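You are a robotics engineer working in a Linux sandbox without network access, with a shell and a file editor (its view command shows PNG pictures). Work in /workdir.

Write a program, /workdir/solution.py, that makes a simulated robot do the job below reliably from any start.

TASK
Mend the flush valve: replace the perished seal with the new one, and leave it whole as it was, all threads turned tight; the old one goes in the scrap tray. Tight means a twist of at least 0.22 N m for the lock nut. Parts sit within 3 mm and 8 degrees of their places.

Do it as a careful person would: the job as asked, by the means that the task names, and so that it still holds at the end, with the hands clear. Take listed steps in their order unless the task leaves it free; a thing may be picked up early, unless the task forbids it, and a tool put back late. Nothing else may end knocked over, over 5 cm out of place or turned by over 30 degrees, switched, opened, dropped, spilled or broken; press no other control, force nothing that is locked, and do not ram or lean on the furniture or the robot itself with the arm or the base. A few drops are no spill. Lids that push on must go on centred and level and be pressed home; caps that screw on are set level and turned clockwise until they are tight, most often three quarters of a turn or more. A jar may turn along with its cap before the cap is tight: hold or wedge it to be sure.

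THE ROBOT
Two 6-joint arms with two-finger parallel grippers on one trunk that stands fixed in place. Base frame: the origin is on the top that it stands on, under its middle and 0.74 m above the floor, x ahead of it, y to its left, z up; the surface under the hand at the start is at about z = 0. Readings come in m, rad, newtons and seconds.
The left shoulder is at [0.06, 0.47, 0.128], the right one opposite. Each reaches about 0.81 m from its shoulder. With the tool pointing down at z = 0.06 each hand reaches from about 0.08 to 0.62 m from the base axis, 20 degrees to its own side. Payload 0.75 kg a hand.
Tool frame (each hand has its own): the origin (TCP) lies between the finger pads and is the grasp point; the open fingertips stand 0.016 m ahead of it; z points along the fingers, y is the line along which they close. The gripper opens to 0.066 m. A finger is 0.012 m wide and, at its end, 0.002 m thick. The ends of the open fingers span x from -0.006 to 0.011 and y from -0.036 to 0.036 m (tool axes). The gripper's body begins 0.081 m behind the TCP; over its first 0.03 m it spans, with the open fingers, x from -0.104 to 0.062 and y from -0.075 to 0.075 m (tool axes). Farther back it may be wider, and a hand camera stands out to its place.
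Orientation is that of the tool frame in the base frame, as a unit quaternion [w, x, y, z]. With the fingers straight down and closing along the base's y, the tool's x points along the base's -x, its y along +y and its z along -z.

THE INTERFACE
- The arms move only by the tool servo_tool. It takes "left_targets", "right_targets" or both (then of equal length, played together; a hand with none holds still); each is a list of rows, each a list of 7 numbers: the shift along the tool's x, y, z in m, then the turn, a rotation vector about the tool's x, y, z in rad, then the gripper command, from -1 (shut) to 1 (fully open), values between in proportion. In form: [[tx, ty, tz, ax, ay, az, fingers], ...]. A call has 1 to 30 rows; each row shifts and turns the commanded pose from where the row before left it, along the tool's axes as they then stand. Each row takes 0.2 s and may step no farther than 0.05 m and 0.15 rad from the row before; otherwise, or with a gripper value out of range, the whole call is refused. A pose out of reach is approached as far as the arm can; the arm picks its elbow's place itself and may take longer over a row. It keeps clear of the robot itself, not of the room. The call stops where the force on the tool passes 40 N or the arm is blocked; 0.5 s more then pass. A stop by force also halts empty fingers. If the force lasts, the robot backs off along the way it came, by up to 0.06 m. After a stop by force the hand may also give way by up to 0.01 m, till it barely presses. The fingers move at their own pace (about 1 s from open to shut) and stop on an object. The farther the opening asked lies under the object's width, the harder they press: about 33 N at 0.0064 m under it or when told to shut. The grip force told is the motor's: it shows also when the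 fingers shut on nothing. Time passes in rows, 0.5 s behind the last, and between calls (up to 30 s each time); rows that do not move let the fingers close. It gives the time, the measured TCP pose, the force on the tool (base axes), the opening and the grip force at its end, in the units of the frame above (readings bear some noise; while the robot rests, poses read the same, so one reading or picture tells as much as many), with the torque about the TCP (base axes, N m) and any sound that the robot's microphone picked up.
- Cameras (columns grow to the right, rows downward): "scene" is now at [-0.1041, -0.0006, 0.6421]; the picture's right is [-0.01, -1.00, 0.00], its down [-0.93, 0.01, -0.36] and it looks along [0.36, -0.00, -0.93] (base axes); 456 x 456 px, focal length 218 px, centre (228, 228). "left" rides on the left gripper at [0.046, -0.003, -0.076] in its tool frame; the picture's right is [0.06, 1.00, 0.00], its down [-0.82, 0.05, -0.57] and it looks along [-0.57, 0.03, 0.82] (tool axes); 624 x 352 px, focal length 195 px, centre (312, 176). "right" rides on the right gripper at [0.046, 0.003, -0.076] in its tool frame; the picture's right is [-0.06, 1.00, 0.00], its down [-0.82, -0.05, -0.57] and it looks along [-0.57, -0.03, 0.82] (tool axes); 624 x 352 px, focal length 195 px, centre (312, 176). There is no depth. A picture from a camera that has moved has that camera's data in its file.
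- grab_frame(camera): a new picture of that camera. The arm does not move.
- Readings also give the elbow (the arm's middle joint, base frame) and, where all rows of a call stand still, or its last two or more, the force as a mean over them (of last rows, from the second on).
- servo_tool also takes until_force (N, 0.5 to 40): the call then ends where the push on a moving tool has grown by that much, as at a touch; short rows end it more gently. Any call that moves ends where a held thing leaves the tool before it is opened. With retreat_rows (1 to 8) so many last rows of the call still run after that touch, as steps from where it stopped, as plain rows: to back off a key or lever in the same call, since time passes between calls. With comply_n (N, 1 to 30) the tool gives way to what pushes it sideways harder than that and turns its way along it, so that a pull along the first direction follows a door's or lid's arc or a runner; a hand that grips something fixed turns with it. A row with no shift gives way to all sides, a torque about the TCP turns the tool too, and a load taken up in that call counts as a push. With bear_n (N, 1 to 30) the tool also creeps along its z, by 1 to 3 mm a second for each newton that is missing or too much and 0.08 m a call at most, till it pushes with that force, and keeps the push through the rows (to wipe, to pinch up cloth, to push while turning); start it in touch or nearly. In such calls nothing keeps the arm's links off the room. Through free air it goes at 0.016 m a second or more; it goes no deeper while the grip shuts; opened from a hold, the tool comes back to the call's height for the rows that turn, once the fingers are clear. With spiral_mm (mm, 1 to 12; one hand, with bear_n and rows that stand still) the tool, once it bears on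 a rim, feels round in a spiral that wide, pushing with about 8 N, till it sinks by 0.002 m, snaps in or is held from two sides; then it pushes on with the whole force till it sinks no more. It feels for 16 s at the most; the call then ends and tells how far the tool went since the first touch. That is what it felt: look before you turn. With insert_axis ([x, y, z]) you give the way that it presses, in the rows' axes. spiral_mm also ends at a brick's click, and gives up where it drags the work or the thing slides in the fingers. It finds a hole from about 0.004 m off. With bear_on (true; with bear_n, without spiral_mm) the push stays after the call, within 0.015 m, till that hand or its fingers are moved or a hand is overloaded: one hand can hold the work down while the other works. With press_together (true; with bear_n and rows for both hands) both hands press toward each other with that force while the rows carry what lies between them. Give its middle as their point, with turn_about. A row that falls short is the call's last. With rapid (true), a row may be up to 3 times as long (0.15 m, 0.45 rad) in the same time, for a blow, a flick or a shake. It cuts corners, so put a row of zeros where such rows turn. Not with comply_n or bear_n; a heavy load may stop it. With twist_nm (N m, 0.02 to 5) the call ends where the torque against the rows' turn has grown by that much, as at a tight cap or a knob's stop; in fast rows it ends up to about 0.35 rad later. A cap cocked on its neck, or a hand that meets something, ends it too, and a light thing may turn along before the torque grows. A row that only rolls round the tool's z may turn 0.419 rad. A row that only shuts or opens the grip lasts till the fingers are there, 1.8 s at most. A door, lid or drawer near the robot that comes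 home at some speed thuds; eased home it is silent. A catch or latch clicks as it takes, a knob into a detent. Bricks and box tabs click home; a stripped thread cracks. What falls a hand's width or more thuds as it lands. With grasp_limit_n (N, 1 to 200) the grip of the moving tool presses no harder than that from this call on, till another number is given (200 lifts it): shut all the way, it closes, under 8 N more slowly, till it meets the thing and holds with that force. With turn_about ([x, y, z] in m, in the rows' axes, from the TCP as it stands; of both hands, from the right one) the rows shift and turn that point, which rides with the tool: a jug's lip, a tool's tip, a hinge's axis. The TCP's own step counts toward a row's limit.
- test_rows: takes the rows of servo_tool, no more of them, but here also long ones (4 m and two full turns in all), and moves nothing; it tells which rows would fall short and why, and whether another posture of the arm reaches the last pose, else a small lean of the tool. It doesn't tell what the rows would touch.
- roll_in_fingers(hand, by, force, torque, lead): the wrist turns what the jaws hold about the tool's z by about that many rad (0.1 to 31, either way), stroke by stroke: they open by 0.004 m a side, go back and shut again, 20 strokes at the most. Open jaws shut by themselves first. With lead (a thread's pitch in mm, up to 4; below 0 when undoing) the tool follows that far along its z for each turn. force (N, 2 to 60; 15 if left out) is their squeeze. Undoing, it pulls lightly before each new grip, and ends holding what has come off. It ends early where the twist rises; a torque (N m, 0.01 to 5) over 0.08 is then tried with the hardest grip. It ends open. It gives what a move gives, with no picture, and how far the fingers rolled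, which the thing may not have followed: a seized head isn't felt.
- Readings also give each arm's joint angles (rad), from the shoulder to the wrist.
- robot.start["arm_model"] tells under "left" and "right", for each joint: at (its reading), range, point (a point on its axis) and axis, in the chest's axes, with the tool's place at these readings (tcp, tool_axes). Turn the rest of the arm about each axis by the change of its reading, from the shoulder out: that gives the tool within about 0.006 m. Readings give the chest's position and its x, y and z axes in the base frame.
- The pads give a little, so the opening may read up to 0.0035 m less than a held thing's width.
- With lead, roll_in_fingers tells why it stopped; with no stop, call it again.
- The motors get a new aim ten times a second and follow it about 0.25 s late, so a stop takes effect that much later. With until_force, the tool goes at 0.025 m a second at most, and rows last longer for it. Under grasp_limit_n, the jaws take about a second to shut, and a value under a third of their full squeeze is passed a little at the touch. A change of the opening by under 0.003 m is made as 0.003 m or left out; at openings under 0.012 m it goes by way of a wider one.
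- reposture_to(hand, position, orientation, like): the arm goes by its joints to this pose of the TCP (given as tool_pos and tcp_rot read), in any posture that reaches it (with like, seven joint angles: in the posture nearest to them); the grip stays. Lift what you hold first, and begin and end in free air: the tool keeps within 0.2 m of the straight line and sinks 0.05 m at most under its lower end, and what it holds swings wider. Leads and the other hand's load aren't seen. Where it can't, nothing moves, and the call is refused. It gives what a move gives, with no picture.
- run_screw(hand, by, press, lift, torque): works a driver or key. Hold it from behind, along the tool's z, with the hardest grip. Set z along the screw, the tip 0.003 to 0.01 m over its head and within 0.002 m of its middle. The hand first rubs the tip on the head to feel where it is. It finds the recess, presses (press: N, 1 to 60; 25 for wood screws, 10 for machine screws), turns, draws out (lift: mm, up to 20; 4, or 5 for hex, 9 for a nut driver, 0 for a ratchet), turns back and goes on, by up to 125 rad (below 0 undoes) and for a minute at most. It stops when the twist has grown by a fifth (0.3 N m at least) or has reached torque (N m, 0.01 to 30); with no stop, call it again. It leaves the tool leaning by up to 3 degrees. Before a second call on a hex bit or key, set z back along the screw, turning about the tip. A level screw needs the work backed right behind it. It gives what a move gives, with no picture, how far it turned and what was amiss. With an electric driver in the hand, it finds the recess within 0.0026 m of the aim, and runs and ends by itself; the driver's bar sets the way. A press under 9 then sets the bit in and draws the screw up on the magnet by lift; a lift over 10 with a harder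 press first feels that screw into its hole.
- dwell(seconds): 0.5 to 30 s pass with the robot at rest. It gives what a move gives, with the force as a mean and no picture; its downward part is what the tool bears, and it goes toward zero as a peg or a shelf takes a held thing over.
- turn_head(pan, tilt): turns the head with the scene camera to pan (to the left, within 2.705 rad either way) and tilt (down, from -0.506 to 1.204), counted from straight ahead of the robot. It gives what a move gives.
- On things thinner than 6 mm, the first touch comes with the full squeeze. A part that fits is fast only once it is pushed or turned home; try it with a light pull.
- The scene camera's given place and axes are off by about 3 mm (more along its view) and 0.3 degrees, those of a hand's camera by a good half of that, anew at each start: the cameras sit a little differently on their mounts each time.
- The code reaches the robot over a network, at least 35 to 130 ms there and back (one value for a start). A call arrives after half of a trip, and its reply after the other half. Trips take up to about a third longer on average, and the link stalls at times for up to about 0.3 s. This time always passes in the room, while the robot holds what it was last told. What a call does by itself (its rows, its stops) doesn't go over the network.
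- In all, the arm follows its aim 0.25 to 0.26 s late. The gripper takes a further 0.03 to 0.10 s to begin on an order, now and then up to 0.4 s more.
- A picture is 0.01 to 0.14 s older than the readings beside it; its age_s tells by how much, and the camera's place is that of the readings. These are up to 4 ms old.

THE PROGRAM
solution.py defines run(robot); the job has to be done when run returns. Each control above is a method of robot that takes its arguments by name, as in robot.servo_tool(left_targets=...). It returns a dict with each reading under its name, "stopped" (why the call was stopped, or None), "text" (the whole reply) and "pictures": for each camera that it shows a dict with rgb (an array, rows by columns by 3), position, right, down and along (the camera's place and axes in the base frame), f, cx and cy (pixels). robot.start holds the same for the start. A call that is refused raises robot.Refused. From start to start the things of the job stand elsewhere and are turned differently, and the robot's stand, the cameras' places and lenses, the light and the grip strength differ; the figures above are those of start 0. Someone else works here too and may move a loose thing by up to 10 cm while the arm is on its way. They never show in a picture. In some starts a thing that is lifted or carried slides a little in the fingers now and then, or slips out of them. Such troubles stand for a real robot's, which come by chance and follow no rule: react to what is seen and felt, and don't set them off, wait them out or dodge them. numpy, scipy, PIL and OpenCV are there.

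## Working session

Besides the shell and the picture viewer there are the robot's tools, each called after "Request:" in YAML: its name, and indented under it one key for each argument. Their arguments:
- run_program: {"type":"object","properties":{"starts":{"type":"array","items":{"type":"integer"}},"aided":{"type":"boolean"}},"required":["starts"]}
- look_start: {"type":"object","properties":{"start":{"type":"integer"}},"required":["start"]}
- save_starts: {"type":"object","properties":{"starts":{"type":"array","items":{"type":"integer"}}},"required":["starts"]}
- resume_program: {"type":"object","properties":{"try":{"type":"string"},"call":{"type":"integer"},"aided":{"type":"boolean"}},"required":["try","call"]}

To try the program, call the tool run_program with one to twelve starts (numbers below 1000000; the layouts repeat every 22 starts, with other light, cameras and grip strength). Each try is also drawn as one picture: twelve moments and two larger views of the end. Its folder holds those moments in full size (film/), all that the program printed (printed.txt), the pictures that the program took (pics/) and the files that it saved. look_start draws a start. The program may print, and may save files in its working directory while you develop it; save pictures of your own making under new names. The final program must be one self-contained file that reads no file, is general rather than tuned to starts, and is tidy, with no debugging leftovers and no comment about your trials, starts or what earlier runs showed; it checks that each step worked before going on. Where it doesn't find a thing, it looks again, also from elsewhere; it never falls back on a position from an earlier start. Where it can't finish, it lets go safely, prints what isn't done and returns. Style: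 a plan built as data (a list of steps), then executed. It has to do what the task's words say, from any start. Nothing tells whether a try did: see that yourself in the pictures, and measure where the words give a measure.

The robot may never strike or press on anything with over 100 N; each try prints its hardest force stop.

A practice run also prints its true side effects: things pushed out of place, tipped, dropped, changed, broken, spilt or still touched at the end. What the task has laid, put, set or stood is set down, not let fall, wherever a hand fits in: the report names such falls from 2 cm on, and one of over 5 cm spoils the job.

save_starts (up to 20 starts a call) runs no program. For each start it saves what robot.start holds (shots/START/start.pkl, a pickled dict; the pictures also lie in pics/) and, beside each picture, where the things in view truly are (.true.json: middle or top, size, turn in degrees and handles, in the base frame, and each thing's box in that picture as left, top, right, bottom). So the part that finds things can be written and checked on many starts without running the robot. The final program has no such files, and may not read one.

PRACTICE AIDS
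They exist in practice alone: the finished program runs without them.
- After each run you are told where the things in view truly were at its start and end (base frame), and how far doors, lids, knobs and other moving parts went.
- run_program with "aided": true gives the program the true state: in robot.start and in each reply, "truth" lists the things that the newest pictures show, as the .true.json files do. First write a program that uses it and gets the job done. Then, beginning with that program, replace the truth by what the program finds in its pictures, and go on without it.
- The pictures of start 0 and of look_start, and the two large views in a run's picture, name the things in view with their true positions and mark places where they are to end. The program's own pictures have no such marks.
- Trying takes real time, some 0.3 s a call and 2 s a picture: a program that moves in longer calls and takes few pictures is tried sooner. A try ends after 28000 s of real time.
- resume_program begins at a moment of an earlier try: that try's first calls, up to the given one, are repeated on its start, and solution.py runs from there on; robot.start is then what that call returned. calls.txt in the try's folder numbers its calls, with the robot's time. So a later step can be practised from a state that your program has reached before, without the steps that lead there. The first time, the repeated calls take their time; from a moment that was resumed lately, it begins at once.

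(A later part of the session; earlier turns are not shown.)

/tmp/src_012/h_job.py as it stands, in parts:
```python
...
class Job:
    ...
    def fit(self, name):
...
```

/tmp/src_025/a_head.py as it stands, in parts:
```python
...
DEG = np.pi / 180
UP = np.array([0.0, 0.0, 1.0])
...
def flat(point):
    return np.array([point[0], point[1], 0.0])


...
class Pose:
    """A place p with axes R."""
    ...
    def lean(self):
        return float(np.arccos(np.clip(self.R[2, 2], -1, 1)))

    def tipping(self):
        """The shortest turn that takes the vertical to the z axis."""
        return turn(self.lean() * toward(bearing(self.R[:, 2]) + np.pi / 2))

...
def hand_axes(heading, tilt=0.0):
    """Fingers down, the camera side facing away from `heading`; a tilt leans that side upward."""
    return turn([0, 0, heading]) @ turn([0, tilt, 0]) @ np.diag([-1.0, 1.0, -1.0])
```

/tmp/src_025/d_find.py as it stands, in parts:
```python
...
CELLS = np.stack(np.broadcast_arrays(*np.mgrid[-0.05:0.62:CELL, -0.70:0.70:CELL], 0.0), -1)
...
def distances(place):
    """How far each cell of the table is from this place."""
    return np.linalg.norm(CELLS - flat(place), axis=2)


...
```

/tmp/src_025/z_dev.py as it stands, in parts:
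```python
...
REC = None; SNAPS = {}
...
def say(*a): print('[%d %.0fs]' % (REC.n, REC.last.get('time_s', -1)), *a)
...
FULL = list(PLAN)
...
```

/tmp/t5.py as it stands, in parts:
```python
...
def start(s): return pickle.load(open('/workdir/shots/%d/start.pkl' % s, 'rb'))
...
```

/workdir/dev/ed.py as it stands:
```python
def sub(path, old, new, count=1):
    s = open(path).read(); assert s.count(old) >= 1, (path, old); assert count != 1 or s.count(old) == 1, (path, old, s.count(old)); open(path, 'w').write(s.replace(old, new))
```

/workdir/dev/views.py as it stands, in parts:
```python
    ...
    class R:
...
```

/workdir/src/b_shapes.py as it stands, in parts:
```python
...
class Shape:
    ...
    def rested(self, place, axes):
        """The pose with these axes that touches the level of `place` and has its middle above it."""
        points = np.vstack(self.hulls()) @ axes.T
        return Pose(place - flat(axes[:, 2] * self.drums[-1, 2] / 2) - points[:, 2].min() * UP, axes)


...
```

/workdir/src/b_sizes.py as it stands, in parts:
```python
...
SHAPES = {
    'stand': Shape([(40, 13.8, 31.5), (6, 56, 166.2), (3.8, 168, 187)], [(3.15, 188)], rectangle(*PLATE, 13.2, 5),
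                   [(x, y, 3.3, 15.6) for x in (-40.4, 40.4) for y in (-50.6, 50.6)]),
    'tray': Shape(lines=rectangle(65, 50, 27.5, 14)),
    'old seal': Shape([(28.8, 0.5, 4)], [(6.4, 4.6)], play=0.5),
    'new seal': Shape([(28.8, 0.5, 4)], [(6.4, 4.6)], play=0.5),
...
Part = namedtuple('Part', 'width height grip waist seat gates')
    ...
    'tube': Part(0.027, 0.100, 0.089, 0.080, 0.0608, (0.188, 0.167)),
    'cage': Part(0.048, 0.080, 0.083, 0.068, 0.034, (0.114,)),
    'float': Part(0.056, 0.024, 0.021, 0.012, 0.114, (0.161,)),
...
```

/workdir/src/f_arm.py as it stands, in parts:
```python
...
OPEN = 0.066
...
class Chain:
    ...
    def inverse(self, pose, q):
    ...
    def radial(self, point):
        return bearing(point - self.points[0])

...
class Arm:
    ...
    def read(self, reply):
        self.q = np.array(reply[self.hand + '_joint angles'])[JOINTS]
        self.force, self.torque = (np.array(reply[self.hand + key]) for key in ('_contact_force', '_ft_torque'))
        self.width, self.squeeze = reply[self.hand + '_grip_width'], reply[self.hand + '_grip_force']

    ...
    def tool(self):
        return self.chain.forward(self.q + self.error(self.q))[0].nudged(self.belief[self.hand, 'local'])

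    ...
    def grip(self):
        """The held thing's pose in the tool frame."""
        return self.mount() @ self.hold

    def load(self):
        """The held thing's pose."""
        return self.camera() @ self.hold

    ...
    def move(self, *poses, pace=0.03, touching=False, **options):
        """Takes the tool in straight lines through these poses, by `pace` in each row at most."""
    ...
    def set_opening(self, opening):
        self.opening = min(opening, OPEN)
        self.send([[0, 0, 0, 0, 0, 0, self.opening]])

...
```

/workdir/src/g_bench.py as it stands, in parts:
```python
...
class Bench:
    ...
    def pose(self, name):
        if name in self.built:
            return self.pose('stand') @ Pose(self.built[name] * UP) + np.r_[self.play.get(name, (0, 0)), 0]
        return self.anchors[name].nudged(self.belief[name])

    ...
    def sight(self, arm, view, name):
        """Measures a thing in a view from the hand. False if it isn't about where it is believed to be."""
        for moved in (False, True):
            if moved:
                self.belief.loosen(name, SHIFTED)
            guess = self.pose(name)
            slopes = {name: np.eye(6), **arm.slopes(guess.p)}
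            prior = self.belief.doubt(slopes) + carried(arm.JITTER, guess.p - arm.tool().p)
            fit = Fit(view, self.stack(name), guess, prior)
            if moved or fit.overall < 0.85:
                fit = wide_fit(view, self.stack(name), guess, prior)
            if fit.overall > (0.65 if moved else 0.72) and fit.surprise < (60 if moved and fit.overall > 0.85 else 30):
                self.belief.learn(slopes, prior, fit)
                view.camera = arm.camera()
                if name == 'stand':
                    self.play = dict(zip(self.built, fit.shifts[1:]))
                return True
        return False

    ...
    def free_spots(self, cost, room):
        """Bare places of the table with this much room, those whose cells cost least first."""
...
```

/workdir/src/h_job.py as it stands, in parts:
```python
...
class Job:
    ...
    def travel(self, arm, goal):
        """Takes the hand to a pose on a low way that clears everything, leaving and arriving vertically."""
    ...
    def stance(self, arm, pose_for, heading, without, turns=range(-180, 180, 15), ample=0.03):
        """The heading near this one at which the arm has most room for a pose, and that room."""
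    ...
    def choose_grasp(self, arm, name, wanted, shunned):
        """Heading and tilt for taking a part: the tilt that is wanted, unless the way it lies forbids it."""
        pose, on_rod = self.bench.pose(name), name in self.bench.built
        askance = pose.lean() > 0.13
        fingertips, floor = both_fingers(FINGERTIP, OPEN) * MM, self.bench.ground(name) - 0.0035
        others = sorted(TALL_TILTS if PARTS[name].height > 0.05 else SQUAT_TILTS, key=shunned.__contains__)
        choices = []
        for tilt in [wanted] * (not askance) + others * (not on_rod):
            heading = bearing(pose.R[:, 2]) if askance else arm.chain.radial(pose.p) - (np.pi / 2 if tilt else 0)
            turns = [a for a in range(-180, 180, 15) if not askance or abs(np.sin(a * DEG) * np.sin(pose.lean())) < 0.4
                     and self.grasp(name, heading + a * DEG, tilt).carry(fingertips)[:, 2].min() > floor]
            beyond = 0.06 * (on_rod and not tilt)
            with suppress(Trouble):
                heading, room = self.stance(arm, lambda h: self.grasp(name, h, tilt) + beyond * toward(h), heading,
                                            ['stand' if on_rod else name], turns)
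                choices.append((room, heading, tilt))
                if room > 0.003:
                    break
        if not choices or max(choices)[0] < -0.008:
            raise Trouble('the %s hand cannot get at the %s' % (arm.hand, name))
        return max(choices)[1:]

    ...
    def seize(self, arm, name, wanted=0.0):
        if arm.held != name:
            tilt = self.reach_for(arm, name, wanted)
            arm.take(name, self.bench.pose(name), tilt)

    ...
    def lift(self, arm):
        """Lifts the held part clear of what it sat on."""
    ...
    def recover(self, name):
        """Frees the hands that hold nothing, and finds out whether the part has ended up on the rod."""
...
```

View /tmp/show.png

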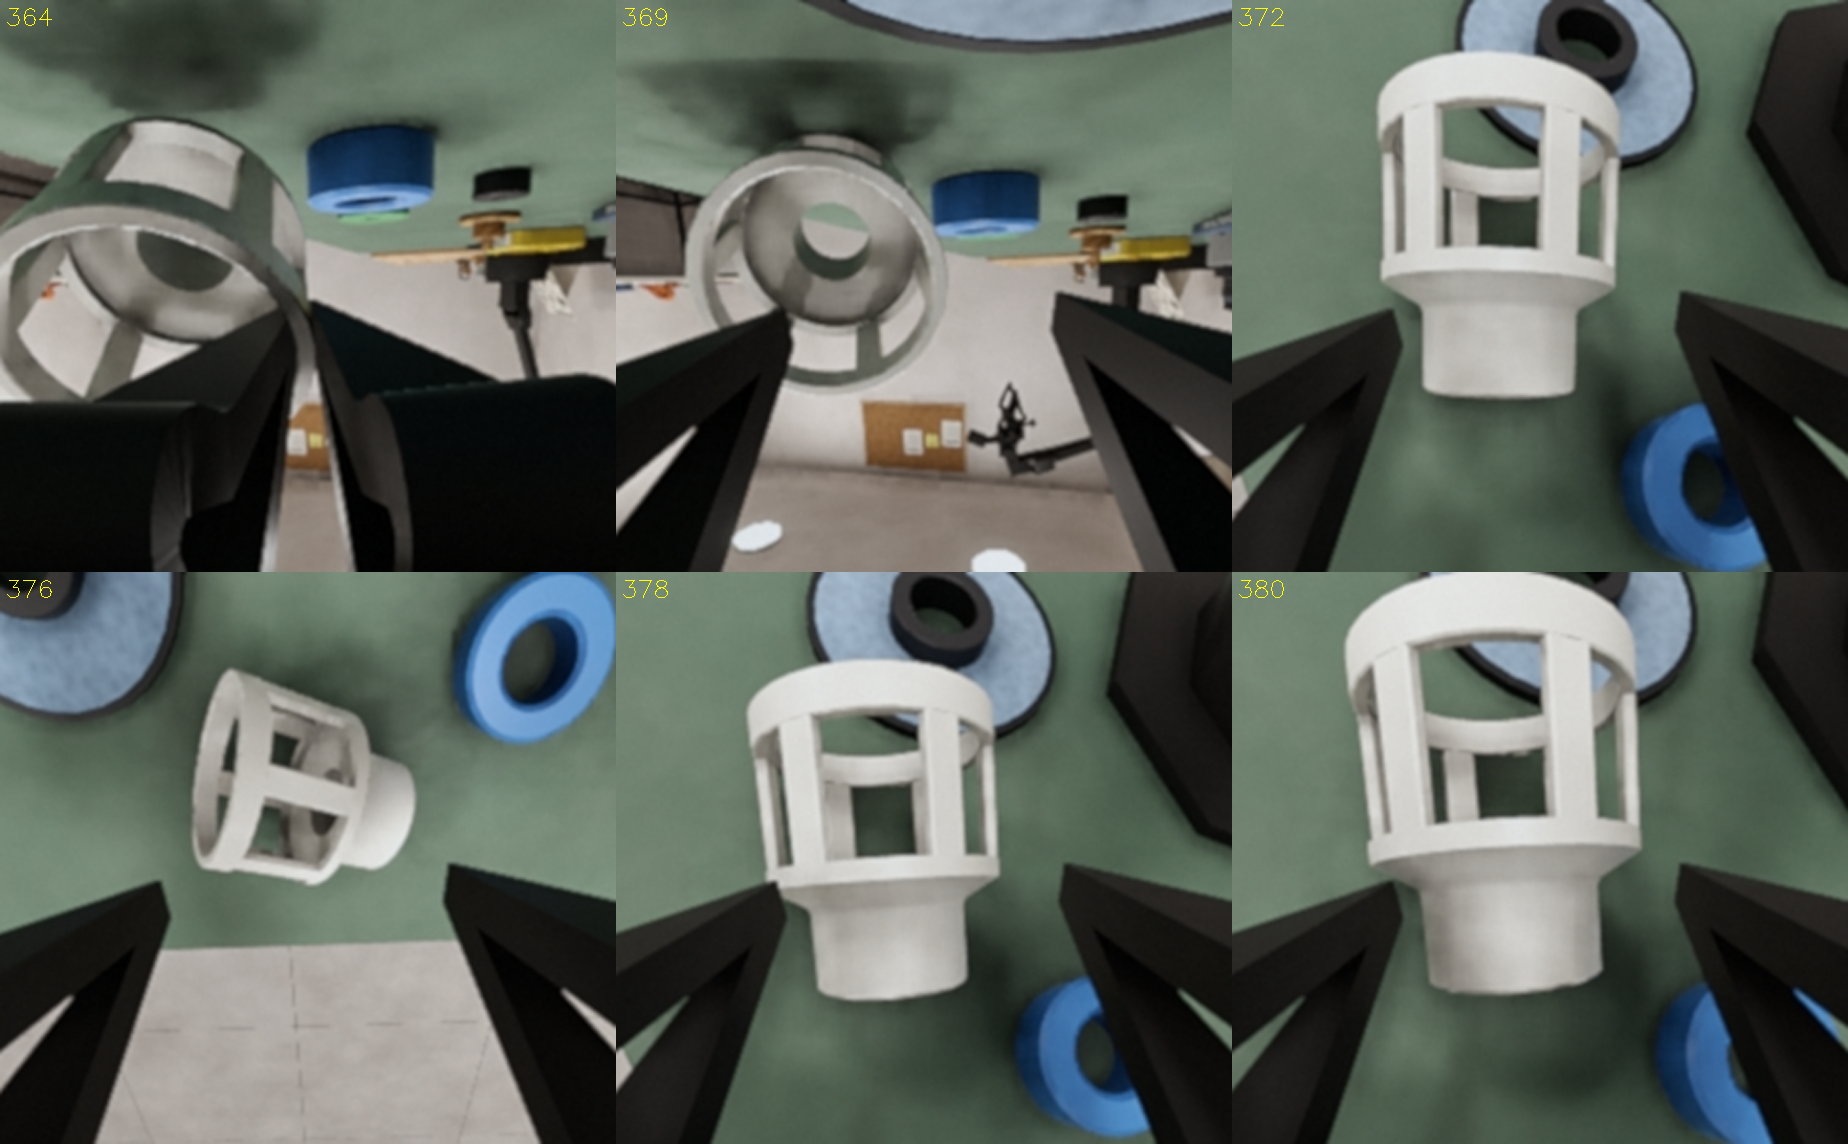

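```bash
cd /workdir && python3 - <<'E'
exec(open('/workdir/dev/ed.py').read())
sub('src/a_head.py','''        """The shortest turn that takes the vertical to the z axis."""
''','''        """The shortest turn that takes the vertical to the z axis; if that is upturned, after a half turn about y."""
        if self.lean() > 150 * DEG:
            flip = np.diag([-1.0, 1.0, -1.0])
            return Pose(R=self.R @ flip).tipping() @ flip
''')
sub('src/g_bench.py','''            if fit.overall > (0.65 if moved else 0.72) and fit.surprise < (60 if moved and fit.overall > 0.85 else 30):
''','''            enough = 0.55 if guess.lean() > 1 else 0.65 if moved else 0.72
            if fit.overall > enough and fit.surprise < (60 if moved and fit.overall > 0.85 else 30):
''')
sub('src/h_job.py','''        askance = pose.lean() > 0.13
''','''        askance = 0.13 < pose.lean() < 150 * DEG
''')
sub('src/h_job.py','''        for tilt in [wanted] * (not askance) + others * (not on_rod):
''','''        for tilt in [wanted] * (pose.lean() < 0.13) + others * (not on_rod):
''')
E
grep -n "askance" src/h_job.py; python3 dev/build.py resume=025_start546:11:100 last=12
```

```text
201:        askance = 0.13 < pose.lean() < 150 * DEG
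206:            heading = bearing(pose.R[:, 2]) if askance else arm.chain.radial(pose.p) - (np.pi / 2 if tilt else 0)
207:            turns = [a for a in range(-180, 180, 15) if not askance or abs(np.sin(a * DEG) * np.sin(pose.lean())) < 0.4
resume at call 280
```

Request:
resume_program:
  try: "025_start546"
  call: 280
  aided: true

```text
start 546: the program ran to its end; ended at 499 s after 81 calls; force stops 0; side effects: none; picture: runs/029_start546/film.png
truly, at the start (base frame, m): new seal middle [0.189, -0.081, 0.026], turned 91.0 degrees; valve cage middle [0.035, -0.15, 0.074], turned 90.0 degrees; half-flush float middle [0.035, -0.15, 0.126], turned 90.0 degrees; valve head middle [0.035, -0.15, 0.163], turned 90.0 degrees; lock nut middle [0.035, -0.15, 0.18], turned 90.0 degrees; scrap tray top [0.091, 0.19, 0.003], turned 78.0 degrees; filter mat middle [0.23, -0.57, 0.008], turned 93.0 degrees; seal peg middle [0.189, -0.081, 0.018], turned 91.0 degrees
truly, at the end (base frame, m): lift tube middle [0.036, -0.15, 0.111], turned 91.0 degrees; valve cage middle [0.036, -0.15, 0.074], turned 164.0 degrees; half-flush float middle [0.276, -0.373, 0.012], turned 111.0 degrees; valve head middle [0.284, -0.285, 0.01], turned 111.0 degrees; lock nut middle [0.208, -0.284, 0.007], turned 68.0 degrees; perished seal middle [0.091, 0.192, 0.005], turned 111.0 degrees; scrap tray top [0.091, 0.193, 0.003], turned 79.0 degrees; flush valve stand middle [0.035, -0.15, 0.094], turned 90.0 degrees; seal peg middle [0.189, -0.081, 0.018], turned 91.0 degrees; flush valve leaflet middle [-0.212, -0.22, 0.133], turned 75.0 degrees; scrap tray middle [0.091, 0.193, 0.014], turned 79.0 degrees
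While trying to put on the cage: the cage is not where it was.
The valve has its new seal and its nut is tight; the old seal is in the scrap tray.
```

```bash
cd /workdir && cut -c1-170 runs/029_start546/log.txt | grep -v "  wide" | tail -n +10 | head -100
```

```text
[290 400s]   move [ 201.3 -400.6  150. ] miss [ 0.8 -0.1  0.5] F [ 3.7 -0.9  1.3] 
[291 -1s]   search cage True [ 207.8 -398.7   81.1] y-0 t179.7 m2.19 ov1.00 sh0.83 li0.85 n85 T(204 -402 0 y126 t180)
[292 403s]   move [ 184.4 -374.6  130.3] miss [ 0.7  0.4 -1.2] F [ 1.  -0.5  2.2] 
[293 -1s]   sight cage True ov0.98 sh0.83 su0 n92 moved [-0.5 -0.3  0.2] [ 207.3 -399.    81.4] y-0 t179.9 T(204 -402 0 y126 t180)
[294 404s]   move [ 183.9 -374.9  110.4] miss [-0.1  0.9  1.3] F [4.1 2.3 2.2] 
[295 -1s]   sight cage True ov0.98 sh0.76 su2 n89 moved [ 0.5  0.2 -0.4] [ 207.7 -398.9   81. ] y0 t179.8 T(204 -402 0 y126 t180)
[296 405s]   move [ 184.3 -374.8   85.1] miss [-1.3 -0.3  0.2] F [-0.3  1.5  4.1] 
[297 -1s]   sight cage True ov0.99 sh0.68 su0 n86 moved [-0.1 -0.   0.1] [ 207.7 -398.9   81.1] y0 t179.7 T(204 -402 0 y126 t180)
[298 406s]   settle 1 calls [-1.2 -0.3  0. ] -> [ 0.7 -0.2 -0.6] lean [  3.  -10.6   3.5]
[299 408s]   take cage tilt -180 w 0.0032 gf 33.2 F [-0.7  0.5 -0.7] T [-5.  1. -6.]
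[300 409s]   move [ 186.  -374.6  114.6] miss [-0.  -1.9 -1.3] F [-0.2  1.3 -4.2] foot 109.8
[301 -1s]   load cage ov1.00 sh0.54 su4 n61 grip [  2.3 -33.6   2.7] [1.1 0.1] [ 210.1 -400.1  110.8] y0 t179.4 T(206 -404 29 y128 t179)
[302 416s]   move [ 280.8 -490.    76.7] miss [ 2.2 -2.   2.2] F [ 1.2 -1.4  1.9] foot 76.2
[303 -1s]   load cage ov0.92 sh0.41 su8 n59 grip [  2.5 -33.8   1.7] [-1.4 -1.2] [ 316.  -499.    76.4] y1 t108.5 T(322 -468 13 y160 t108)
[304 418s]   move [ 279.8 -489.4   56.4] miss [ 1.5 -1.   0.3] F [ 1.2 -1.6  1.9] foot 54.1
[305 419s]   move* [ 279.8 -489.4   50.9] miss [0.2 0.5 0.3] F [-3.3  2.3  6.2] foot 48.2
[307 422s]   move [ 272.7 -520.8   63.7] miss [ 0.4 -1.4 -0.6] F [-0.6  1.6 -3.8] 
[308 -1s]   sight cage True ov0.75 sh0.56 su14 n87 moved [ 9.9  7.4 -0.5] [ 322.7 -488.4   47.7] y-12 t103.7 T(323 -464 -19 y160 t110)
[310 431s]   move [ 354.9 -422.4   80.7] miss [ 2.7 -0.3  2. ] F [0.9 0.5 1.8] 
[311 -1s]   sight cage True ov0.81 sh0.63 su13 n124 moved [-4.3 -7.7 -0.6] [ 318.8 -495.9   47. ] y5 t106.2 T(323 -464 -19 y160 t110)
[312 434s]   move [ 339.7 -426.1   77. ] miss [-1.8  0.   1.2] F [ 2.  -0.5  2.6] 
[313 -1s]   sight cage True ov0.64 sh0.52 su5 n113 moved [-0.3 -0.   0.7] [ 318.6 -495.8   47.4] y5 t106.0 T(323 -464 -19 y160 t110)
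[314 436s]   move [ 339.3 -426.    57.5] miss [ 1.1 -0.6 -1.3] F [1.7 2.1 2. ] 
[315 -1s]   sight cage True ov0.61 sh0.50 su3 n107 moved [ 0.1  0.2 -0. ] [ 318.7 -495.7   47.4] y5 t106.1 T(323 -464 -19 y160 t110)
[316 437s]   move [ 339.2 -425.9   32.4] miss [ 0.1 -1.5 -0.6] F [1.1 0.8 2.7] 
[317 -1s]   sight cage False ov0.71 sh0.54 su62 n85 moved [0. 0. 0.] [ 318.7 -495.7   47.4] y5 t106.1 T(315 -463 -16 y158 t110)
While trying to put on the cage: the cage is not where it was.
[317 -1s] RECOVER cage snapshot 101
[319 441s]   move [ 339.5 -427.7  130. ] miss [ 0.  -0.1 -2.1] F [ 0.3  0.1 -4. ] 
[321 443s]   move [ 339.2 -427.2   79.1] miss [-0.8 -1.2  1.6] F [1.9 1.6 1.1] 
[322 -1s]   sight cage True ov0.71 sh0.65 su16 n129 moved [-8.6 -0.4  0. ] [ 310.3 -496.    47.3] y-5 t105.9 T(320 -465 -11 y157 t110)
[323 445s]   move [ 338.8 -430.4   59.2] miss [ 0.5  0.9 -0.7] F [1.2 1.2 2.6] 
[324 -1s]   sight cage True ov0.58 sh0.44 su8 n98 moved [ 0.   0.1 -0.5] [ 310.3 -496.    47.1] y-6 t106.1 T(320 -465 -11 y157 t110)
[325 447s]   move [ 338.8 -430.4   33.9] miss [ 1.6  1.1 -0.1] F [0.6 1.4 2.3] 
[326 -1s]   sight cage True ov0.59 sh0.42 su25 n86 moved [ 0.3  0.4 -1.2] [ 310.3 -495.7   46.7] y-6 t106.2 T(320 -465 -11 y157 t110)
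[328 449s]   move [ 338.6 -430.1   33.3] miss [-0.4 -0.2 -0.6] F [ 1.4 -0.7  3.7] 
[328 449s]   settle 2 calls [1.5 0.7 1.3] -> [-0.4 -0.2 -0.6] lean [ 3.   2.9 -4.7]
[329 451s]   take cage tilt -80 w 0.0454 gf 32.4 F [0.9 0.  4. ] T [ 6. -1.  3.]
[330 452s]   move [ 337.5 -430.    62.2] miss [-0.6  0.1 -1.4] F [-1.4  0.4 -5.6] foot 75.8
[331 -1s]   load cage ov0.90 sh0.56 su9 n70 grip [71.1  0.1 17. ] [-56.9   0.2] [ 309.  -495.4   77.5] y-3 t109.7 T(318 -465 18 y159 t110)
[333 462s]   move [ 318.4 -467.7   94.6] miss [1.6 0.1 1.2] F [ 1.4 -1.3  2.8] foot 23.1
[334 -1s]   load cage ov0.86 sh0.58 su3 n70 grip [71.4  0.1 17.1] [-56.9   0.2] [ 324.2 -460.7   22.8] y-88 t1.0 T(320 -465 23 y136 t1)
[335 463s]   move [ 318.  -468.2   76.9] miss [ 1.1  0.6 -0.7] F [-1.7  2.7  3. ] foot 3.3
[336 464s]   move* [ 318.  -468.2   71.4] miss [ 1.1 -0.2  0.6] F [-2.1  4.3  6.6] foot -0.9
[338 467s]   move [ 302.8 -499.1   76.2] miss [-0.1  0.5  0.3] F [-0.2  2.7 -5. ] 
[339 -1s]   sight cage True ov0.78 sh0.51 su4 n91 moved [-0.3 -0.5 -1.3] [ 322.9 -460.8   -0.1] y-88 t0.1 T(320 -466 0 y135 t0)
[340 473s]   move [ 323.1 -460.8  127.9] miss [ 0.5 -3.   0.7] F [ 5.4 -1.1  1. ] 
[341 -1s]   sight cage True ov0.85 sh0.72 su3 n185 moved [ 1.2 -0.1  0.5] [ 323.4 -460.8   -0. ] y-88 t0.1 T(320 -466 0 y135 t0)
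[342 475s]   move [ 323.6 -460.9  108. ] miss [-1.2 -1.4 -2.5] F [ 0.3 -0.5  2.8] 
[343 -1s]   sight cage True ov0.91 sh0.72 su6 n181 moved [-0.6 -0.3 -0.3] [ 323.3 -461.    -0.1] y-88 t0.1 T(320 -466 0 y135 t0)
[344 476s]   move [ 323.4 -461.    82.9] miss [-0.7  0.7  1.5] F [ 1.3 -1.3  4. ] 
[345 -1s]   sight cage True ov0.92 sh0.69 su1 n179 moved [ 0.1 -0.1  0.2] [ 323.3 -461.    -0.1] y-88 t0.1 T(320 -466 0 y135 t0)
[346 477s]   settle 1 calls [-0.8  0.8  1.4] -> [-0.3 -0.   1.1] lean [-7.2  3.5  5.7]
[347 478s]   take cage tilt 0 w 0.0457 gf 26.7 F [ 0.7 -0.2  0.7] T [ 1. 11.  1.]
[348 480s]   move [ 323.4 -461.4  114. ] miss [-0.2 -0.1 -0.9] F [-1.7 -0.4 -4.6] foot 29.0
[349 -1s]   load cage ov0.85 sh0.51 su0 n148 grip [-0.6  0.9 84.2] [ 0.2 -0.6] [ 323.4 -461.4   28.9] y-88 t0.1 T(319 -466 29 y135 t0)
[350 485s]   move [  86.4 -119.   294.2] miss [-0.  -0.  -6.7] F [ 0.1 -7.6 -6.5] foot 203.3
[351 -1s]   load cage ov0.93 sh0.55 su0 n148 grip [-0.4  1.  84.2] [ 0.1 -0.7] [  87.4 -120.6  203.3] y-59 t1.3 T(87 -120 202 y163 t1)
[351 -1s]   sight stand True ov0.94 sh0.54 su7 n443 moved [ 0.4  0.6 -0.5] [  35.  -149.3   -0.1] y1 t0.1 T(35 -150 0 y90 t0)
[352 487s]   move [  35.1 -149.5  294.1] miss [-1.2  1.2 -0. ] F [-0.1  7.7  3.2] foot 209.9
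[353 489s]   move [  34.9 -150.4  203.1] miss [2.2 0.9 0.8] F [-0.6  2.   2. ] foot 119.7
[354 -1s]   load cage ov0.91 sh0.63 su1 n148 grip [-0.3  1.  84.1] [ 0.  -0.7] [  37.5 -149.   119.8] y-59 t0.3 T(37 -150 118 y163 t0)
[355 490s]   move [  35.3 -150.3  202. ] miss [ 0.9 -0.2  0.4] F [-0.4  3.   1.8] foot 118.3
[355 490s]   settle 1 calls [1.9 1.2 1.9] -> [ 0.6 -0.2  0.4] lean [-0.2  2.9 -4.5]
[356 492s]   move* [  35.5 -150.2  190.5] miss [ 0.  -0.3 -1.1] F [0.3 0.6 2.8] foot 105.3
[357 494s]   move* [  35.4 -149.7  154.3] miss [ 0.7 -0.2 -0.4] F [-0.8  1.1  2.1] foot 69.8
[358 496s]   move* [  35.4 -149.6  118.8] miss [ 0.4 -0.   0.2] F [0.1 0.1 6.7] foot 34.8
[360 498s]   move [  35.8 -149.6  138.9] miss [ 0.  -0.  -0.8] F [-0.1 -0.1 -4.6] 
[361 -1s]   sight stand True ov0.91 sh0.51 su3 n510 moved [-0.3 -0.3  1. ] [  34.8 -149.5    0. ] y1 t0.1 T(35 -150 0 y90 t0)
[361 -1s]   gauge cage True ov0.90 sh0.59 su0 n147 z 34.8 -> 34.7 T(36 -150 34 y164 t0)
The valve has its new seal and its nut is tight; the old seal is in the scrap tray.
[361 -1s] END real 366
```

```bash
cd /workdir && cat dev/lenient.py; python3 - <<'E'
exec(open('/workdir/dev/ed.py').read())
sub('src/b_sizes.py',"'cage': Part(0.048, 0.080, 0.083, 0.068, 0.034, (0.114,)),","'cage': Part(0.048, 0.080, 0.083, 0.071, 0.034, (0.114,)),")
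E
cat > dev/tumble.py <<'E'


# dev only: tips parts over near where they are parked, to practise the recovery
TUMBLES = {10: (0, 60), 11: (0, 70), 12: (42, 125), 13: (50, 130), 14: (42, 90)}
def BEFORE(job, index):
    if index not in TUMBLES: return
    rng = np.random.default_rng(int(REC.start['pictures']['scene']['rgb'][::9, ::9].astype(int).sum()) + index)
    if index in (12, 14) and rng.random() < .5: return
    name, arm, (tilt, lean) = FULL[index].thing, job.right, TUMBLES[index]
    try:
        job.seize(arm, name, tilt * DEG); spot = flat(arm.load().p); job.lift(arm)
        spot = next(job.bench.free_spots(distances(spot) + .05 * rng.random(CELLS.shape[:2]) + np.maximum(CELLS[..., 0] - .3, 0), 0.05))
        def pose_for(h):
            return SHAPES[name].rested(spot + (0.03 if index in (12, 13) else 0.01) * UP, hand_axes(h, sign * (tilt - lean) * DEG) @ arm.grip().R) @ arm.grip().inverse()
        sign = 1
        h, _ = job.stance(arm, pose_for, arm.chain.radial(spot) + rng.uniform(-2.5, 2.5), (), ample=0.012)
        job.travel(arm, pose_for(h)); arm.lost[name] = arm.tool().p; arm.held = None; arm.set_opening(OPEN)
        arm.move(arm.tool() + -0.03 * arm.tool().R[:, 2]); say('TUMBLED', name, 'at', spot * 1e3)
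        job.recover(name)
    except Trouble as t: say('TUMBLE FAILED', t)
E
python3 dev/build.py extra=dev/tumble.py
```

```text
def _check(self, arm, name):
    view = arm.look()
    if not self.bench.sight(arm, view, name): say('LENIENT check', name)
    return view
Job.check = _check
_gauge = Bench.gauge
def _g(s, view, name):
    if _gauge(s, view, name): return True
    t = REC.truth.get(TN[name]); say('LENIENT gauge', name)
    if t is None or norm(flat(np.array(t['centre']) - s.pose('stand').p)) > .012: return False
    s.built[name] = t['foot_top_z'][0]; return True
Bench.gauge = _g
```

Request:
run_program:
  starts: [1,3,4,7,9,12]
  aided: true

```text
start 1: the program ran to its end; ended at 871 s after 553 calls; force stops 2, the hardest at 44 N; side effects: none; picture: runs/030_start1/film.png
truly, at the start (base frame, m): new seal middle [0.102, 0.02, 0.026], turned 104.0 degrees; valve cage middle [0.035, -0.15, 0.074], turned 90.0 degrees; half-flush float middle [0.035, -0.15, 0.126], turned 90.0 degrees; valve head middle [0.035, -0.15, 0.163], turned 90.0 degrees; lock nut middle [0.035, -0.15, 0.18], turned 90.0 degrees; scrap tray top [0.088, 0.157, 0.003], turned -7.0 degrees; filter mat middle [0.23, -0.57, 0.008], turned 93.0 degrees
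truly, at the end (base frame, m): new seal middle [0.035, -0.149, 0.058], turned 128.0 degrees; lift tube middle [0.036, -0.15, 0.111], turned 140.0 degrees; valve cage middle [0.035, -0.15, 0.074], turned -45.0 degrees; half-flush float middle [0.036, -0.149, 0.126], turned 83.0 degrees; valve head middle [0.237, -0.179, 0.01], turned -2.0 degrees; lock nut middle [0.209, -0.28, 0.007], turned 70.0 degrees; perished seal middle [0.086, 0.157, 0.005], turned 27.0 degrees; scrap tray top [0.086, 0.157, 0.003], turned -7.0 degrees; filter mat middle [0.23, -0.569, 0.008], turned 93.0 degrees
While trying to put on the cage: the cage has shifted in the fingers.
While trying to put on the head: something is in the way of the right hand.
While trying to put on the head: something is in the way of the right hand.
While trying to put on the head: something is in the way of the right hand.
While trying to put on the head: the head could not be made out.
While trying to put on the head: the right hand cannot get at the head.
While trying to put on the head: the right hand cannot get at the head.
Not done: put on the head; screw the nut on tight.

start 3: the program ran to its end; ended at 970 s after 671 calls; force stops 1, the hardest at 44 N; side effects: none; picture: runs/030_start3/film.png
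truly, at the start (base frame, m): new seal middle [0.179, 0.066, 0.026], turned 53.0 degrees; valve cage middle [0.085, -0.15, 0.074], turned 90.0 degrees; half-flush float middle [0.085, -0.15, 0.126], turned 90.0 degrees; valve head middle [0.085, -0.15, 0.163], turned 90.0 degrees; lock nut middle [0.085, -0.15, 0.18], turned 90.0 degrees; scrap tray top [0.103, 0.221, 0.003], turned 81.0 degrees; filter mat middle [0.28, -0.57, 0.008], turned 93.0 degrees
truly, at the end (base frame, m): 
While trying to put on the head: something is in the way of the right hand.
The valve has its new seal and its nut is tight; the old seal is in the scrap tray.

start 4: the program ran to its end; ended at 818 s after 580 calls; force stops 1, the hardest at 42 N; side effects: none; picture: runs/030_start4/film.png
truly, at the start (base frame, m): new seal middle [0.172, -0.077, 0.026], turned 75.0 degrees; valve cage middle [0.035, -0.15, 0.074], turned 90.0 degrees; half-flush float middle [0.035, -0.15, 0.126], turned 90.0 degrees; valve head middle [0.035, -0.15, 0.163], turned 90.0 degrees; lock nut middle [0.035, -0.15, 0.18], turned 90.0 degrees; scrap tray top [0.179, 0.132, 0.003], turned 71.0 degrees; filter mat middle [0.23, -0.57, 0.008], turned 93.0 degrees
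truly, at the end (base frame, m): valve cage middle [0.035, -0.15, 0.074], turned -106.0 degrees; half-flush float middle [0.036, -0.15, 0.126], turned 89.0 degrees; valve head middle [0.035, -0.15, 0.163], turned 88.0 degrees; lock nut middle [0.035, -0.15, 0.18], turned 114.0 degrees; perished seal middle [0.181, 0.134, 0.005], turned 106.0 degrees; scrap tray top [0.179, 0.132, 0.003], turned 71.0 degrees; filter mat middle [0.229, -0.57, 0.008], turned 93.0 degrees; scrap tray middle [0.179, 0.132, 0.014], turned 71.0 degrees
The valve has its new seal and its nut is tight; the old seal is in the scrap tray.

start 7: the program ran to its end; ended at 1594 s after 755 calls; force stops 0; side effects: wr lifter on the floor; picture: runs/030_start7/film.png
truly, at the start (base frame, m): new seal middle [0.156, -0.064, 0.026], turned 80.0 degrees; valve cage middle [0.035, -0.15, 0.074], turned 90.0 degrees; half-flush float middle [0.035, -0.15, 0.126], turned 90.0 degrees; valve head middle [0.035, -0.15, 0.163], turned 90.0 degrees; lock nut middle [0.035, -0.15, 0.18], turned 90.0 degrees; scrap tray top [0.166, 0.156, 0.003], turned 82.0 degrees; filter mat middle [0.23, -0.57, 0.008], turned 93.0 degrees; flush valve stand middle [0.035, -0.15, 0.094], turned 90.0 degrees
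truly, at the end (base frame, m): new seal middle [0.036, -0.15, 0.058], turned 105.0 degrees; lift tube middle [0.723, -0.591, -0.72], turned 110.0 degrees; valve cage middle [0.315, -0.462, 0.04], turned 76.0 degrees; half-flush float middle [0.281, -0.37, 0.012], turned 111.0 degrees; valve head middle [0.286, -0.283, 0.01], turned 113.0 degrees; lock nut middle [0.209, -0.281, 0.007], turned 40.0 degrees; perished seal middle [0.164, 0.156, 0.005], turned 115.0 degrees; scrap tray top [0.166, 0.156, 0.003], turned 82.0 degrees; filter mat middle [0.23, -0.57, 0.008], turned 93.0 degrees; scrap tray middle [0.166, 0.156, 0.014], turned 82.0 degrees
While trying to put on the tube: the tube was not found.
While trying to put on the tube: the tube was not found.
While trying to put on the tube: the right hand cannot get at the tube.
While trying to put on the tube: the tube was not found.
While trying to put on the tube: the left hand cannot get at the tube.
While trying to put on the tube: the tube was not found.
Not done: put on the tube; put on the cage; put on the float; put on the head; screw the nut on tight.

start 9: the program ran to its end; ended at 922 s after 630 calls; force stops 0; side effects: none; picture: runs/030_start9/film.png
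truly, at the start (base frame, m): new seal middle [0.173, -0.045, 0.026], turned 68.0 degrees; valve cage middle [0.035, -0.15, 0.074], turned 90.0 degrees; half-flush float middle [0.035, -0.15, 0.126], turned 90.0 degrees; valve head middle [0.035, -0.15, 0.163], turned 90.0 degrees; lock nut middle [0.035, -0.15, 0.18], turned 90.0 degrees; scrap tray top [0.172, 0.156, 0.003], turned 94.0 degrees; filter mat middle [0.23, -0.57, 0.008], turned 93.0 degrees; flush valve stand middle [0.035, -0.15, 0.094], turned 90.0 degrees; seal peg middle [0.173, -0.045, 0.018], turned 68.0 degrees
truly, at the end (base frame, m): valve cage middle [0.035, -0.149, 0.074], turned 17.0 degrees; half-flush float middle [0.035, -0.15, 0.126], turned 93.0 degrees; valve head middle [0.035, -0.149, 0.163], turned -146.0 degrees; lock nut middle [0.035, -0.15, 0.18], turned 10.0 degrees; perished seal middle [0.172, 0.157, 0.005], turned 127.0 degrees; scrap tray top [0.172, 0.155, 0.003], turned 94.0 degrees; filter mat middle [0.23, -0.57, 0.008], turned 93.0 degrees; scrap tray middle [0.172, 0.155, 0.014], turned 94.0 degrees
The valve has its new seal and its nut is tight; the old seal is in the scrap tray.

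start 12: the program ran to its end; ended at 754 s after 525 calls; force stops 6, the hardest at 47 N; side effects: none; picture: runs/030_start12/film.png
truly, at the start (base frame, m): new seal middle [0.205, 0.111, 0.026], turned 126.0 degrees; valve cage middle [0.135, -0.1, 0.074], turned 90.0 degrees; half-flush float middle [0.135, -0.1, 0.126], turned 90.0 degrees; valve head middle [0.135, -0.1, 0.163], turned 90.0 degrees; lock nut middle [0.135, -0.1, 0.18], turned 90.0 degrees; scrap tray top [0.188, 0.266, 0.003], turned 100.0 degrees; seal peg middle [0.205, 0.111, 0.018], turned 126.0 degrees; flush valve stand middle [0.135, -0.1, 0.094], turned 90.0 degrees; scrap tray middle [0.188, 0.266, 0.014], turned 100.0 degrees; spare peg middle [0.02, 0.32, 0.018], turned 90.0 degrees
truly, at the end (base frame, m): new seal middle [0.135, -0.1, 0.058], turned 143.0 degrees; lift tube middle [0.135, -0.1, 0.111], turned 149.0 degrees; valve cage middle [0.136, -0.099, 0.074], turned -46.0 degrees; half-flush float middle [0.135, -0.101, 0.126], turned 90.0 degrees; valve head middle [0.139, -0.316, 0.01], turned 29.0 degrees; lock nut middle [0.29, -0.23, 0.007], turned 92.0 degrees; perished seal middle [0.187, 0.264, 0.005], turned 147.0 degrees; scrap tray top [0.188, 0.266, 0.003], turned 100.0 degrees; filter mat middle [0.33, -0.52, 0.008], turned 93.0 degrees; scrap tray middle [0.188, 0.266, 0.014], turned 100.0 degrees; spare peg middle [0.02, 0.32, 0.018], turned 90.0 degrees
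While trying to put on the head: something is in the way of the right hand.
While trying to put on the head: something is in the way of the right hand.
While trying to put on the head: something is in the way of the right hand.
While trying to put on the head: something is in the way of the right hand.
While trying to put on the head: something is in the way of the right hand.
While trying to put on the head: something is in the way of the right hand.
Not done: put on the head; screw the nut on tight.
```

```bash
cd /workdir; for s in 1 3 4 7 9 12; do echo "== $s"; grep -E "TUMBLE|take .* tilt -?[1-9]|STOPPED.*force|While" runs/030_start$s/log.txt | sed -n '3,30p' | cut -c1-130 | grep -v "seal" | head -22; done; awk '/TUMBLED head/,0' runs/030_start12/log.txt | grep -v "  wide" | cut -c1-170 | head -32
```

```text
== 1
[259 371s] TUMBLED tube at [ 342. -536.    0.]
[282 419s]   take tube tilt -65 w 0.0252 gf 32.7 F [ 1.8 -4.2  0. ] T [ 8. -7. 11.]
[332 506s] TUMBLED cage at [ 306. -448.    0.]
[351 541s]   take cage tilt -65 w 0.0456 gf 32.8 F [ 0.   0.1 -0.1] T [-5.  6. -3.]
While trying to put on the cage: the cage has shifted in the fingers.
[413 626s]   take float tilt 42 w 0.0546 gf 30.0 F [-1.1  0.5 -0.8] T [-7.  6.  0.]
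[418 637s] TUMBLED float at [ 274. -360.    0.]
[468 705s]   take head tilt 50 w 0.0445 gf 28.5 F [-13.9  -8.8  34.6] T [-242. -427. -206.]
[474 719s] TUMBLED head at [ 262. -212.    0.]
While trying to put on the head: something is in the way of the right hand.
[506 764s] STOPPED stopped in row 1 (right hand): the force on the tool passed its limit at 44 N (the readings are from after the 
While trying to put on the head: something is in the way of the right hand.
[519 781s] STOPPED stopped in row 1 (right hand): the force on the tool passed its limit at 40 N (the readings are from after the 
While trying to put on the head: something is in the way of the right hand.
While trying to put on the head: the head could not be made out.
While trying to put on the head: the right hand cannot get at the head.
While trying to put on the head: the right hand cannot get at the head.
== 3
[264 354s] TUMBLED tube at [ 318. -440.    0.]
[283 391s]   take tube tilt -25 w 0.0252 gf 28.1 F [2.3 2.4 2.9] T [-10.   7.  -6.]
[333 456s] TUMBLED cage at [ 366. -352.    0.]
[352 499s]   take cage tilt -65 w 0.047 gf 30.1 F [1.8 0.2 2.6] T [-2.  3. 10.]
[393 555s]   take float tilt 42 w 0.054 gf 26.9 F [1.7 1.2 0.2] T [-15.  -1.  -7.]
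[398 565s] TUMBLED float at [ 278. -356.    0.]
[440 618s]   take head tilt 50 w 0.0444 gf 28.1 F [ 0.5  0.4 -0.4] T [-3. 12. -3.]
[445 628s] TUMBLED head at [ 302. -288.    0.]
[467 668s] STOPPED stopped in row 1 (right hand): the force on the tool passed its limit at 44 N (the readings are from after the 
While trying to put on the head: something is in the way of the right hand.
[477 682s]   take head tilt -130 w 0.0449 gf 31.0 F [-2.1  0.9  8.7] T [ -53. -129.  -20.]
[499 713s]   take head tilt 25 w 0.0449 gf 29.9 F [0.8 1.7 0.1] T [-4. -5. -7.]
[539 765s]   take nut tilt 42 w 0.0305 gf 27.1 F [ 0.5 -0.3  4.2] T [-2. -3.  8.]
[544 775s] TUMBLED nut at [ 226. -292.    0.]
[561 806s]   take nut tilt 25 w 0.03 gf 26.6 F [-2.3  0.  -0.1] T [ 4. 11. -2.]
== 4
[259 355s] TUMBLED tube at [ 354. -544.    0.]
[276 389s]   take tube tilt -65 w 0.0251 gf 32.9 F [ 1.1 -0.5  3.5] T [-10.   1.  13.]
[329 471s] TUMBLED cage at [ 318. -456.    0.]
[349 509s]   take cage tilt -110 w 0.0459 gf 26.4 F [-1.8 -1.5  0.2] T [-7.  9. 10.]
[368 537s]   take cage tilt -65 w 0.0456 gf 33.5 F [2.2 1.2 3. ] T [-12.   2.  -6.]
[435 628s] STOPPED stopped in row 1 (right hand): the force on the tool passed its limit at 42 N (the readings are from after the 
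[435 628s] TUMBLE FAILED something is in the way of the right hand
[464 660s]   take nut tilt 42 w 0.0305 gf 29.6 F [2.4 1.5 1.6] T [-4.  6.  4.]
[469 669s] TUMBLED nut at [ 210. -280.    0.]
== 7
[270 387s] TUMBLED tube at [ 346. -552.    0.]
While trying to put on the tube: the tube was not found.
While trying to put on the tube: the tube was not found.
While trying to put on the tube: the right hand cannot get at the tube.
While trying to put on the tube: the tube was not found.
While trying to put on the tube: the left hand cannot get at the tube.
While trying to put on the tube: the tube was not found.
== 9
[256 364s] TUMBLED tube at [ 354. -556.    0.]
[275 401s]   take tube tilt -65 w 0.026 gf 28.2 F [-0.3  0.3  0.5] T [-6. -7. -2.]
[327 480s] TUMBLED cage at [ 314. -460.    0.]
[347 518s]   take cage tilt -65 w 0.0465 gf 28.0 F [-2.1 -1.6  1.3] T [ 3. -6.  1.]
[411 612s]   take head tilt 50 w 0.0445 gf 28.1 F [ 0.4 -0.1  6.3] T [-41. -32.  -1.]
[417 625s] TUMBLED head at [ 286. -284.    0.]
[436 654s]   take head tilt -130 w 0.0442 gf 27.3 F [ 6.   1.  -0.4] T [-2. -1.  5.]
[453 680s]   take head tilt 25 w 0.0445 gf 28.7 F [-6.2 -3.5  3.1] T [  1. -10.  -4.]
[493 734s]   take nut tilt 42 w 0.0302 gf 26.9 F [ 0.2  0.6 -0.3] T [10.  8. -4.]
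[498 743s] TUMBLED nut at [ 210. -284.    0.]
[521 779s]   take nut tilt 25 w 0.031 gf 28.1 F [ 5.7 -0.6 12.2] T [  2. -33.  14.]
== 12
[274 370s] TUMBLED tube at [ 146. -292.    0.]
[291 401s]   take tube tilt -65 w 0.0254 gf 33.4 F [-1.   1.4  5.5] T [-5.  9. -2.]
[346 483s] TUMBLED cage at [ 306. -316.    0.]
[364 516s]   take cage tilt -65 w 0.0471 gf 30.8 F [ 2.6  3.7 -0.1] T [-8. 13. -4.]
[437 619s]   take head tilt 50 w 0.0443 gf 27.7 F [-0.4 -3.9 34.4] T [-488. -128.  -11.]
[443 632s] TUMBLED head at [ 234. -276.    0.]
[469 675s] STOPPED stopped in row 1 (right hand): the force on the tool passed its limit at 41 N (the readings are from after the 
While trying to put on the head: something is in the way of the right hand.
[479 688s] STOPPED stopped in row 1 (right hand): the force on the tool passed its limit at 43 N (the readings are from after the 
While trying to put on the head: something is in the way of the right hand.
[490 701s] STOPPED stopped in row 1 (right hand): the force on the tool passed its limit at 41 N (the readings are from after the 
While trying to put on the head: something is in the way of the right hand.
[502 721s] STOPPED stopped in row 1 (right hand): the force on the tool passed its limit at 43 N (the readings are from after the 
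While trying to put on the head: something is in the way of the right hand.
[512 734s] STOPPED stopped in row 1 (right hand): the force on the tool passed its limit at 47 N (the readings are from after the 
While trying to put on the head: something is in the way of the right hand.
[524 749s] STOPPED stopped in row 1 (right hand): the force on the tool passed its limit at 40 N (the readings are from after the 
While trying to put on the head: something is in the way of the right hand.
[443 632s] TUMBLED head at [ 234. -276.    0.]
[443 632s] RECOVER head snapshot 102
[445 634s]   move [ 195.4 -265.2  130. ] miss [-0.6 -3.5 -0.6] F [ 1.1 -1.4 -3.9] 
[447 641s]   move [132.6 -99.6 233.2] miss [-5.6  0.6 -3.1] F [-0.6  6.7  1.6] 
[448 -1s]   sight stand True ov0.93 sh0.47 su3 n562 moved [ 0.5 -0.7 -0.6] [132.  -99.    0.1] y0 t0.3 T(135 -100 0 y90 t0)
[448 -1s]   search_rod head None T(196 -263 0 y30 t180)
[449 644s]   move [ 223.3 -271.9  240. ] miss [-0.   0.8  4.1] F [3.  4.3 4.3] 
[450 -1s]   search head True [ 191.4 -262.4   18. ] y0 t178.9 m2.04 ov1.00 sh0.64 li0.76 n116 T(196 -263 0 y30 t180)
[451 648s]   move [ 191.4 -262.2   90. ] miss [ 3.9 -0.6 -1.9] F [0.6 0.6 3.8] 
[452 -1s]   search head True [ 192.  -262.4   19.8] y0 t179.1 m1.87 ov1.00 sh0.56 li0.62 n116 T(196 -263 0 y30 t180)
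[453 652s]   move [ 200.4 -257.1   62.5] miss [0.9 3.5 2.9] F [-5.  -4.8  0.8] 
[454 -1s]   sight head False ov0.00 sh0.00 su0 n116 moved [0. 0. 0.] [ 192.  -262.4   19.8] y0 t179.1 T(139 -316 0 y29 t180)
[454 -1s]   search head True [ 135.3 -315.5   18.2] y-0 t179.8 m2.09 ov0.99 sh0.58 li0.83 n116 T(139 -316 0 y29 t180)
[455 656s]   move [ 145.2 -316.2   60.9] miss [0.6 1.9 0.5] F [ 4.4  3.3 -2.1] 
[456 -1s]   sight head True ov0.97 sh0.64 su0 n116 moved [1.2 0.4 1.2] [ 136.5 -315.1   19.4] y-0 t178.6 T(139 -316 0 y29 t180)
[457 662s]   move [ 129.9 -307.6   62.3] miss [ 3.2 -3.3 -1.8] F [-0.1  1.7  2.1] 
[458 -1s]   sight head True ov1.00 sh0.66 su15 n116 moved [-1.7  0.4 -1.7] [ 135.3 -315.1   18.1] y0 t178.4 T(139 -316 0 y29 t180)
[459 668s]   move [ 145.2 -315.8   60.8] miss [2.3 4.1 1. ] F [ 5.5  3.6 -2.1] 
[460 -1s]   sight head True ov0.99 sh0.63 su4 n116 moved [ 0.2 -0.2  0.6] [ 135.4 -315.2   18.4] y0 t179.1 T(139 -316 0 y29 t180)
[461 670s]   move [ 145.2 -315.9   41. ] miss [-1.   1.1  0.2] F [0.1 1.6 2.7] 
[462 -1s]   sight head True ov0.97 sh0.57 su3 n116 moved [-0.2 -0.3  0.3] [ 135.3 -315.2   18.5] y0 t179.1 T(139 -316 0 y29 t180)
[463 671s]   move [ 145.2 -316.    16.1] miss [0.5 0.1 2.4] F [ 0.1  0.  12.7] 
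[464 -1s]   sight head True ov0.97 sh0.57 su1 n117 moved [-0.  -0.1 -0. ] [ 135.4 -315.3   18.5] y0 t179.1 T(139 -316 0 y29 t180)
[465 672s]   move [ 145.2 -316.    16. ] miss [0.  0.6 2.3] F [-3.9 -2.1 21.4] 
[466 672s]   move [ 145.2 -316.    16. ] miss [0.2 0.5 2.3] F [-11.5  -6.8  29.7] 
[467 673s]   move [ 145.2 -316.    16. ] miss [0.4 0.7 2.4] F [-13.4  -6.8  33.7] 
[468 674s]   move [ 145.2 -316.    16. ] miss [0.4 0.7 2.4] F [-8.1 -5.2 38.6] 
[469 675s] STOPPED stopped in row 1 (right hand): the force on the tool passed its limit at 41 N (the readings are from after the stop); the commanded pose is now the mea
[469 675s]   move [ 145.2 -316.    16. ] miss [-0.1  0.4  2.6] F [1.2 2.4 3.2] 
While trying to put on the head: something is in the way of the right hand.
[469 675s] RECOVER head snapshot 103
[471 677s]   move [ 145.1 -315.6  130. ] miss [-1.2 -2.1 -2.8] F [-1.2  0.  -3.3] 
```

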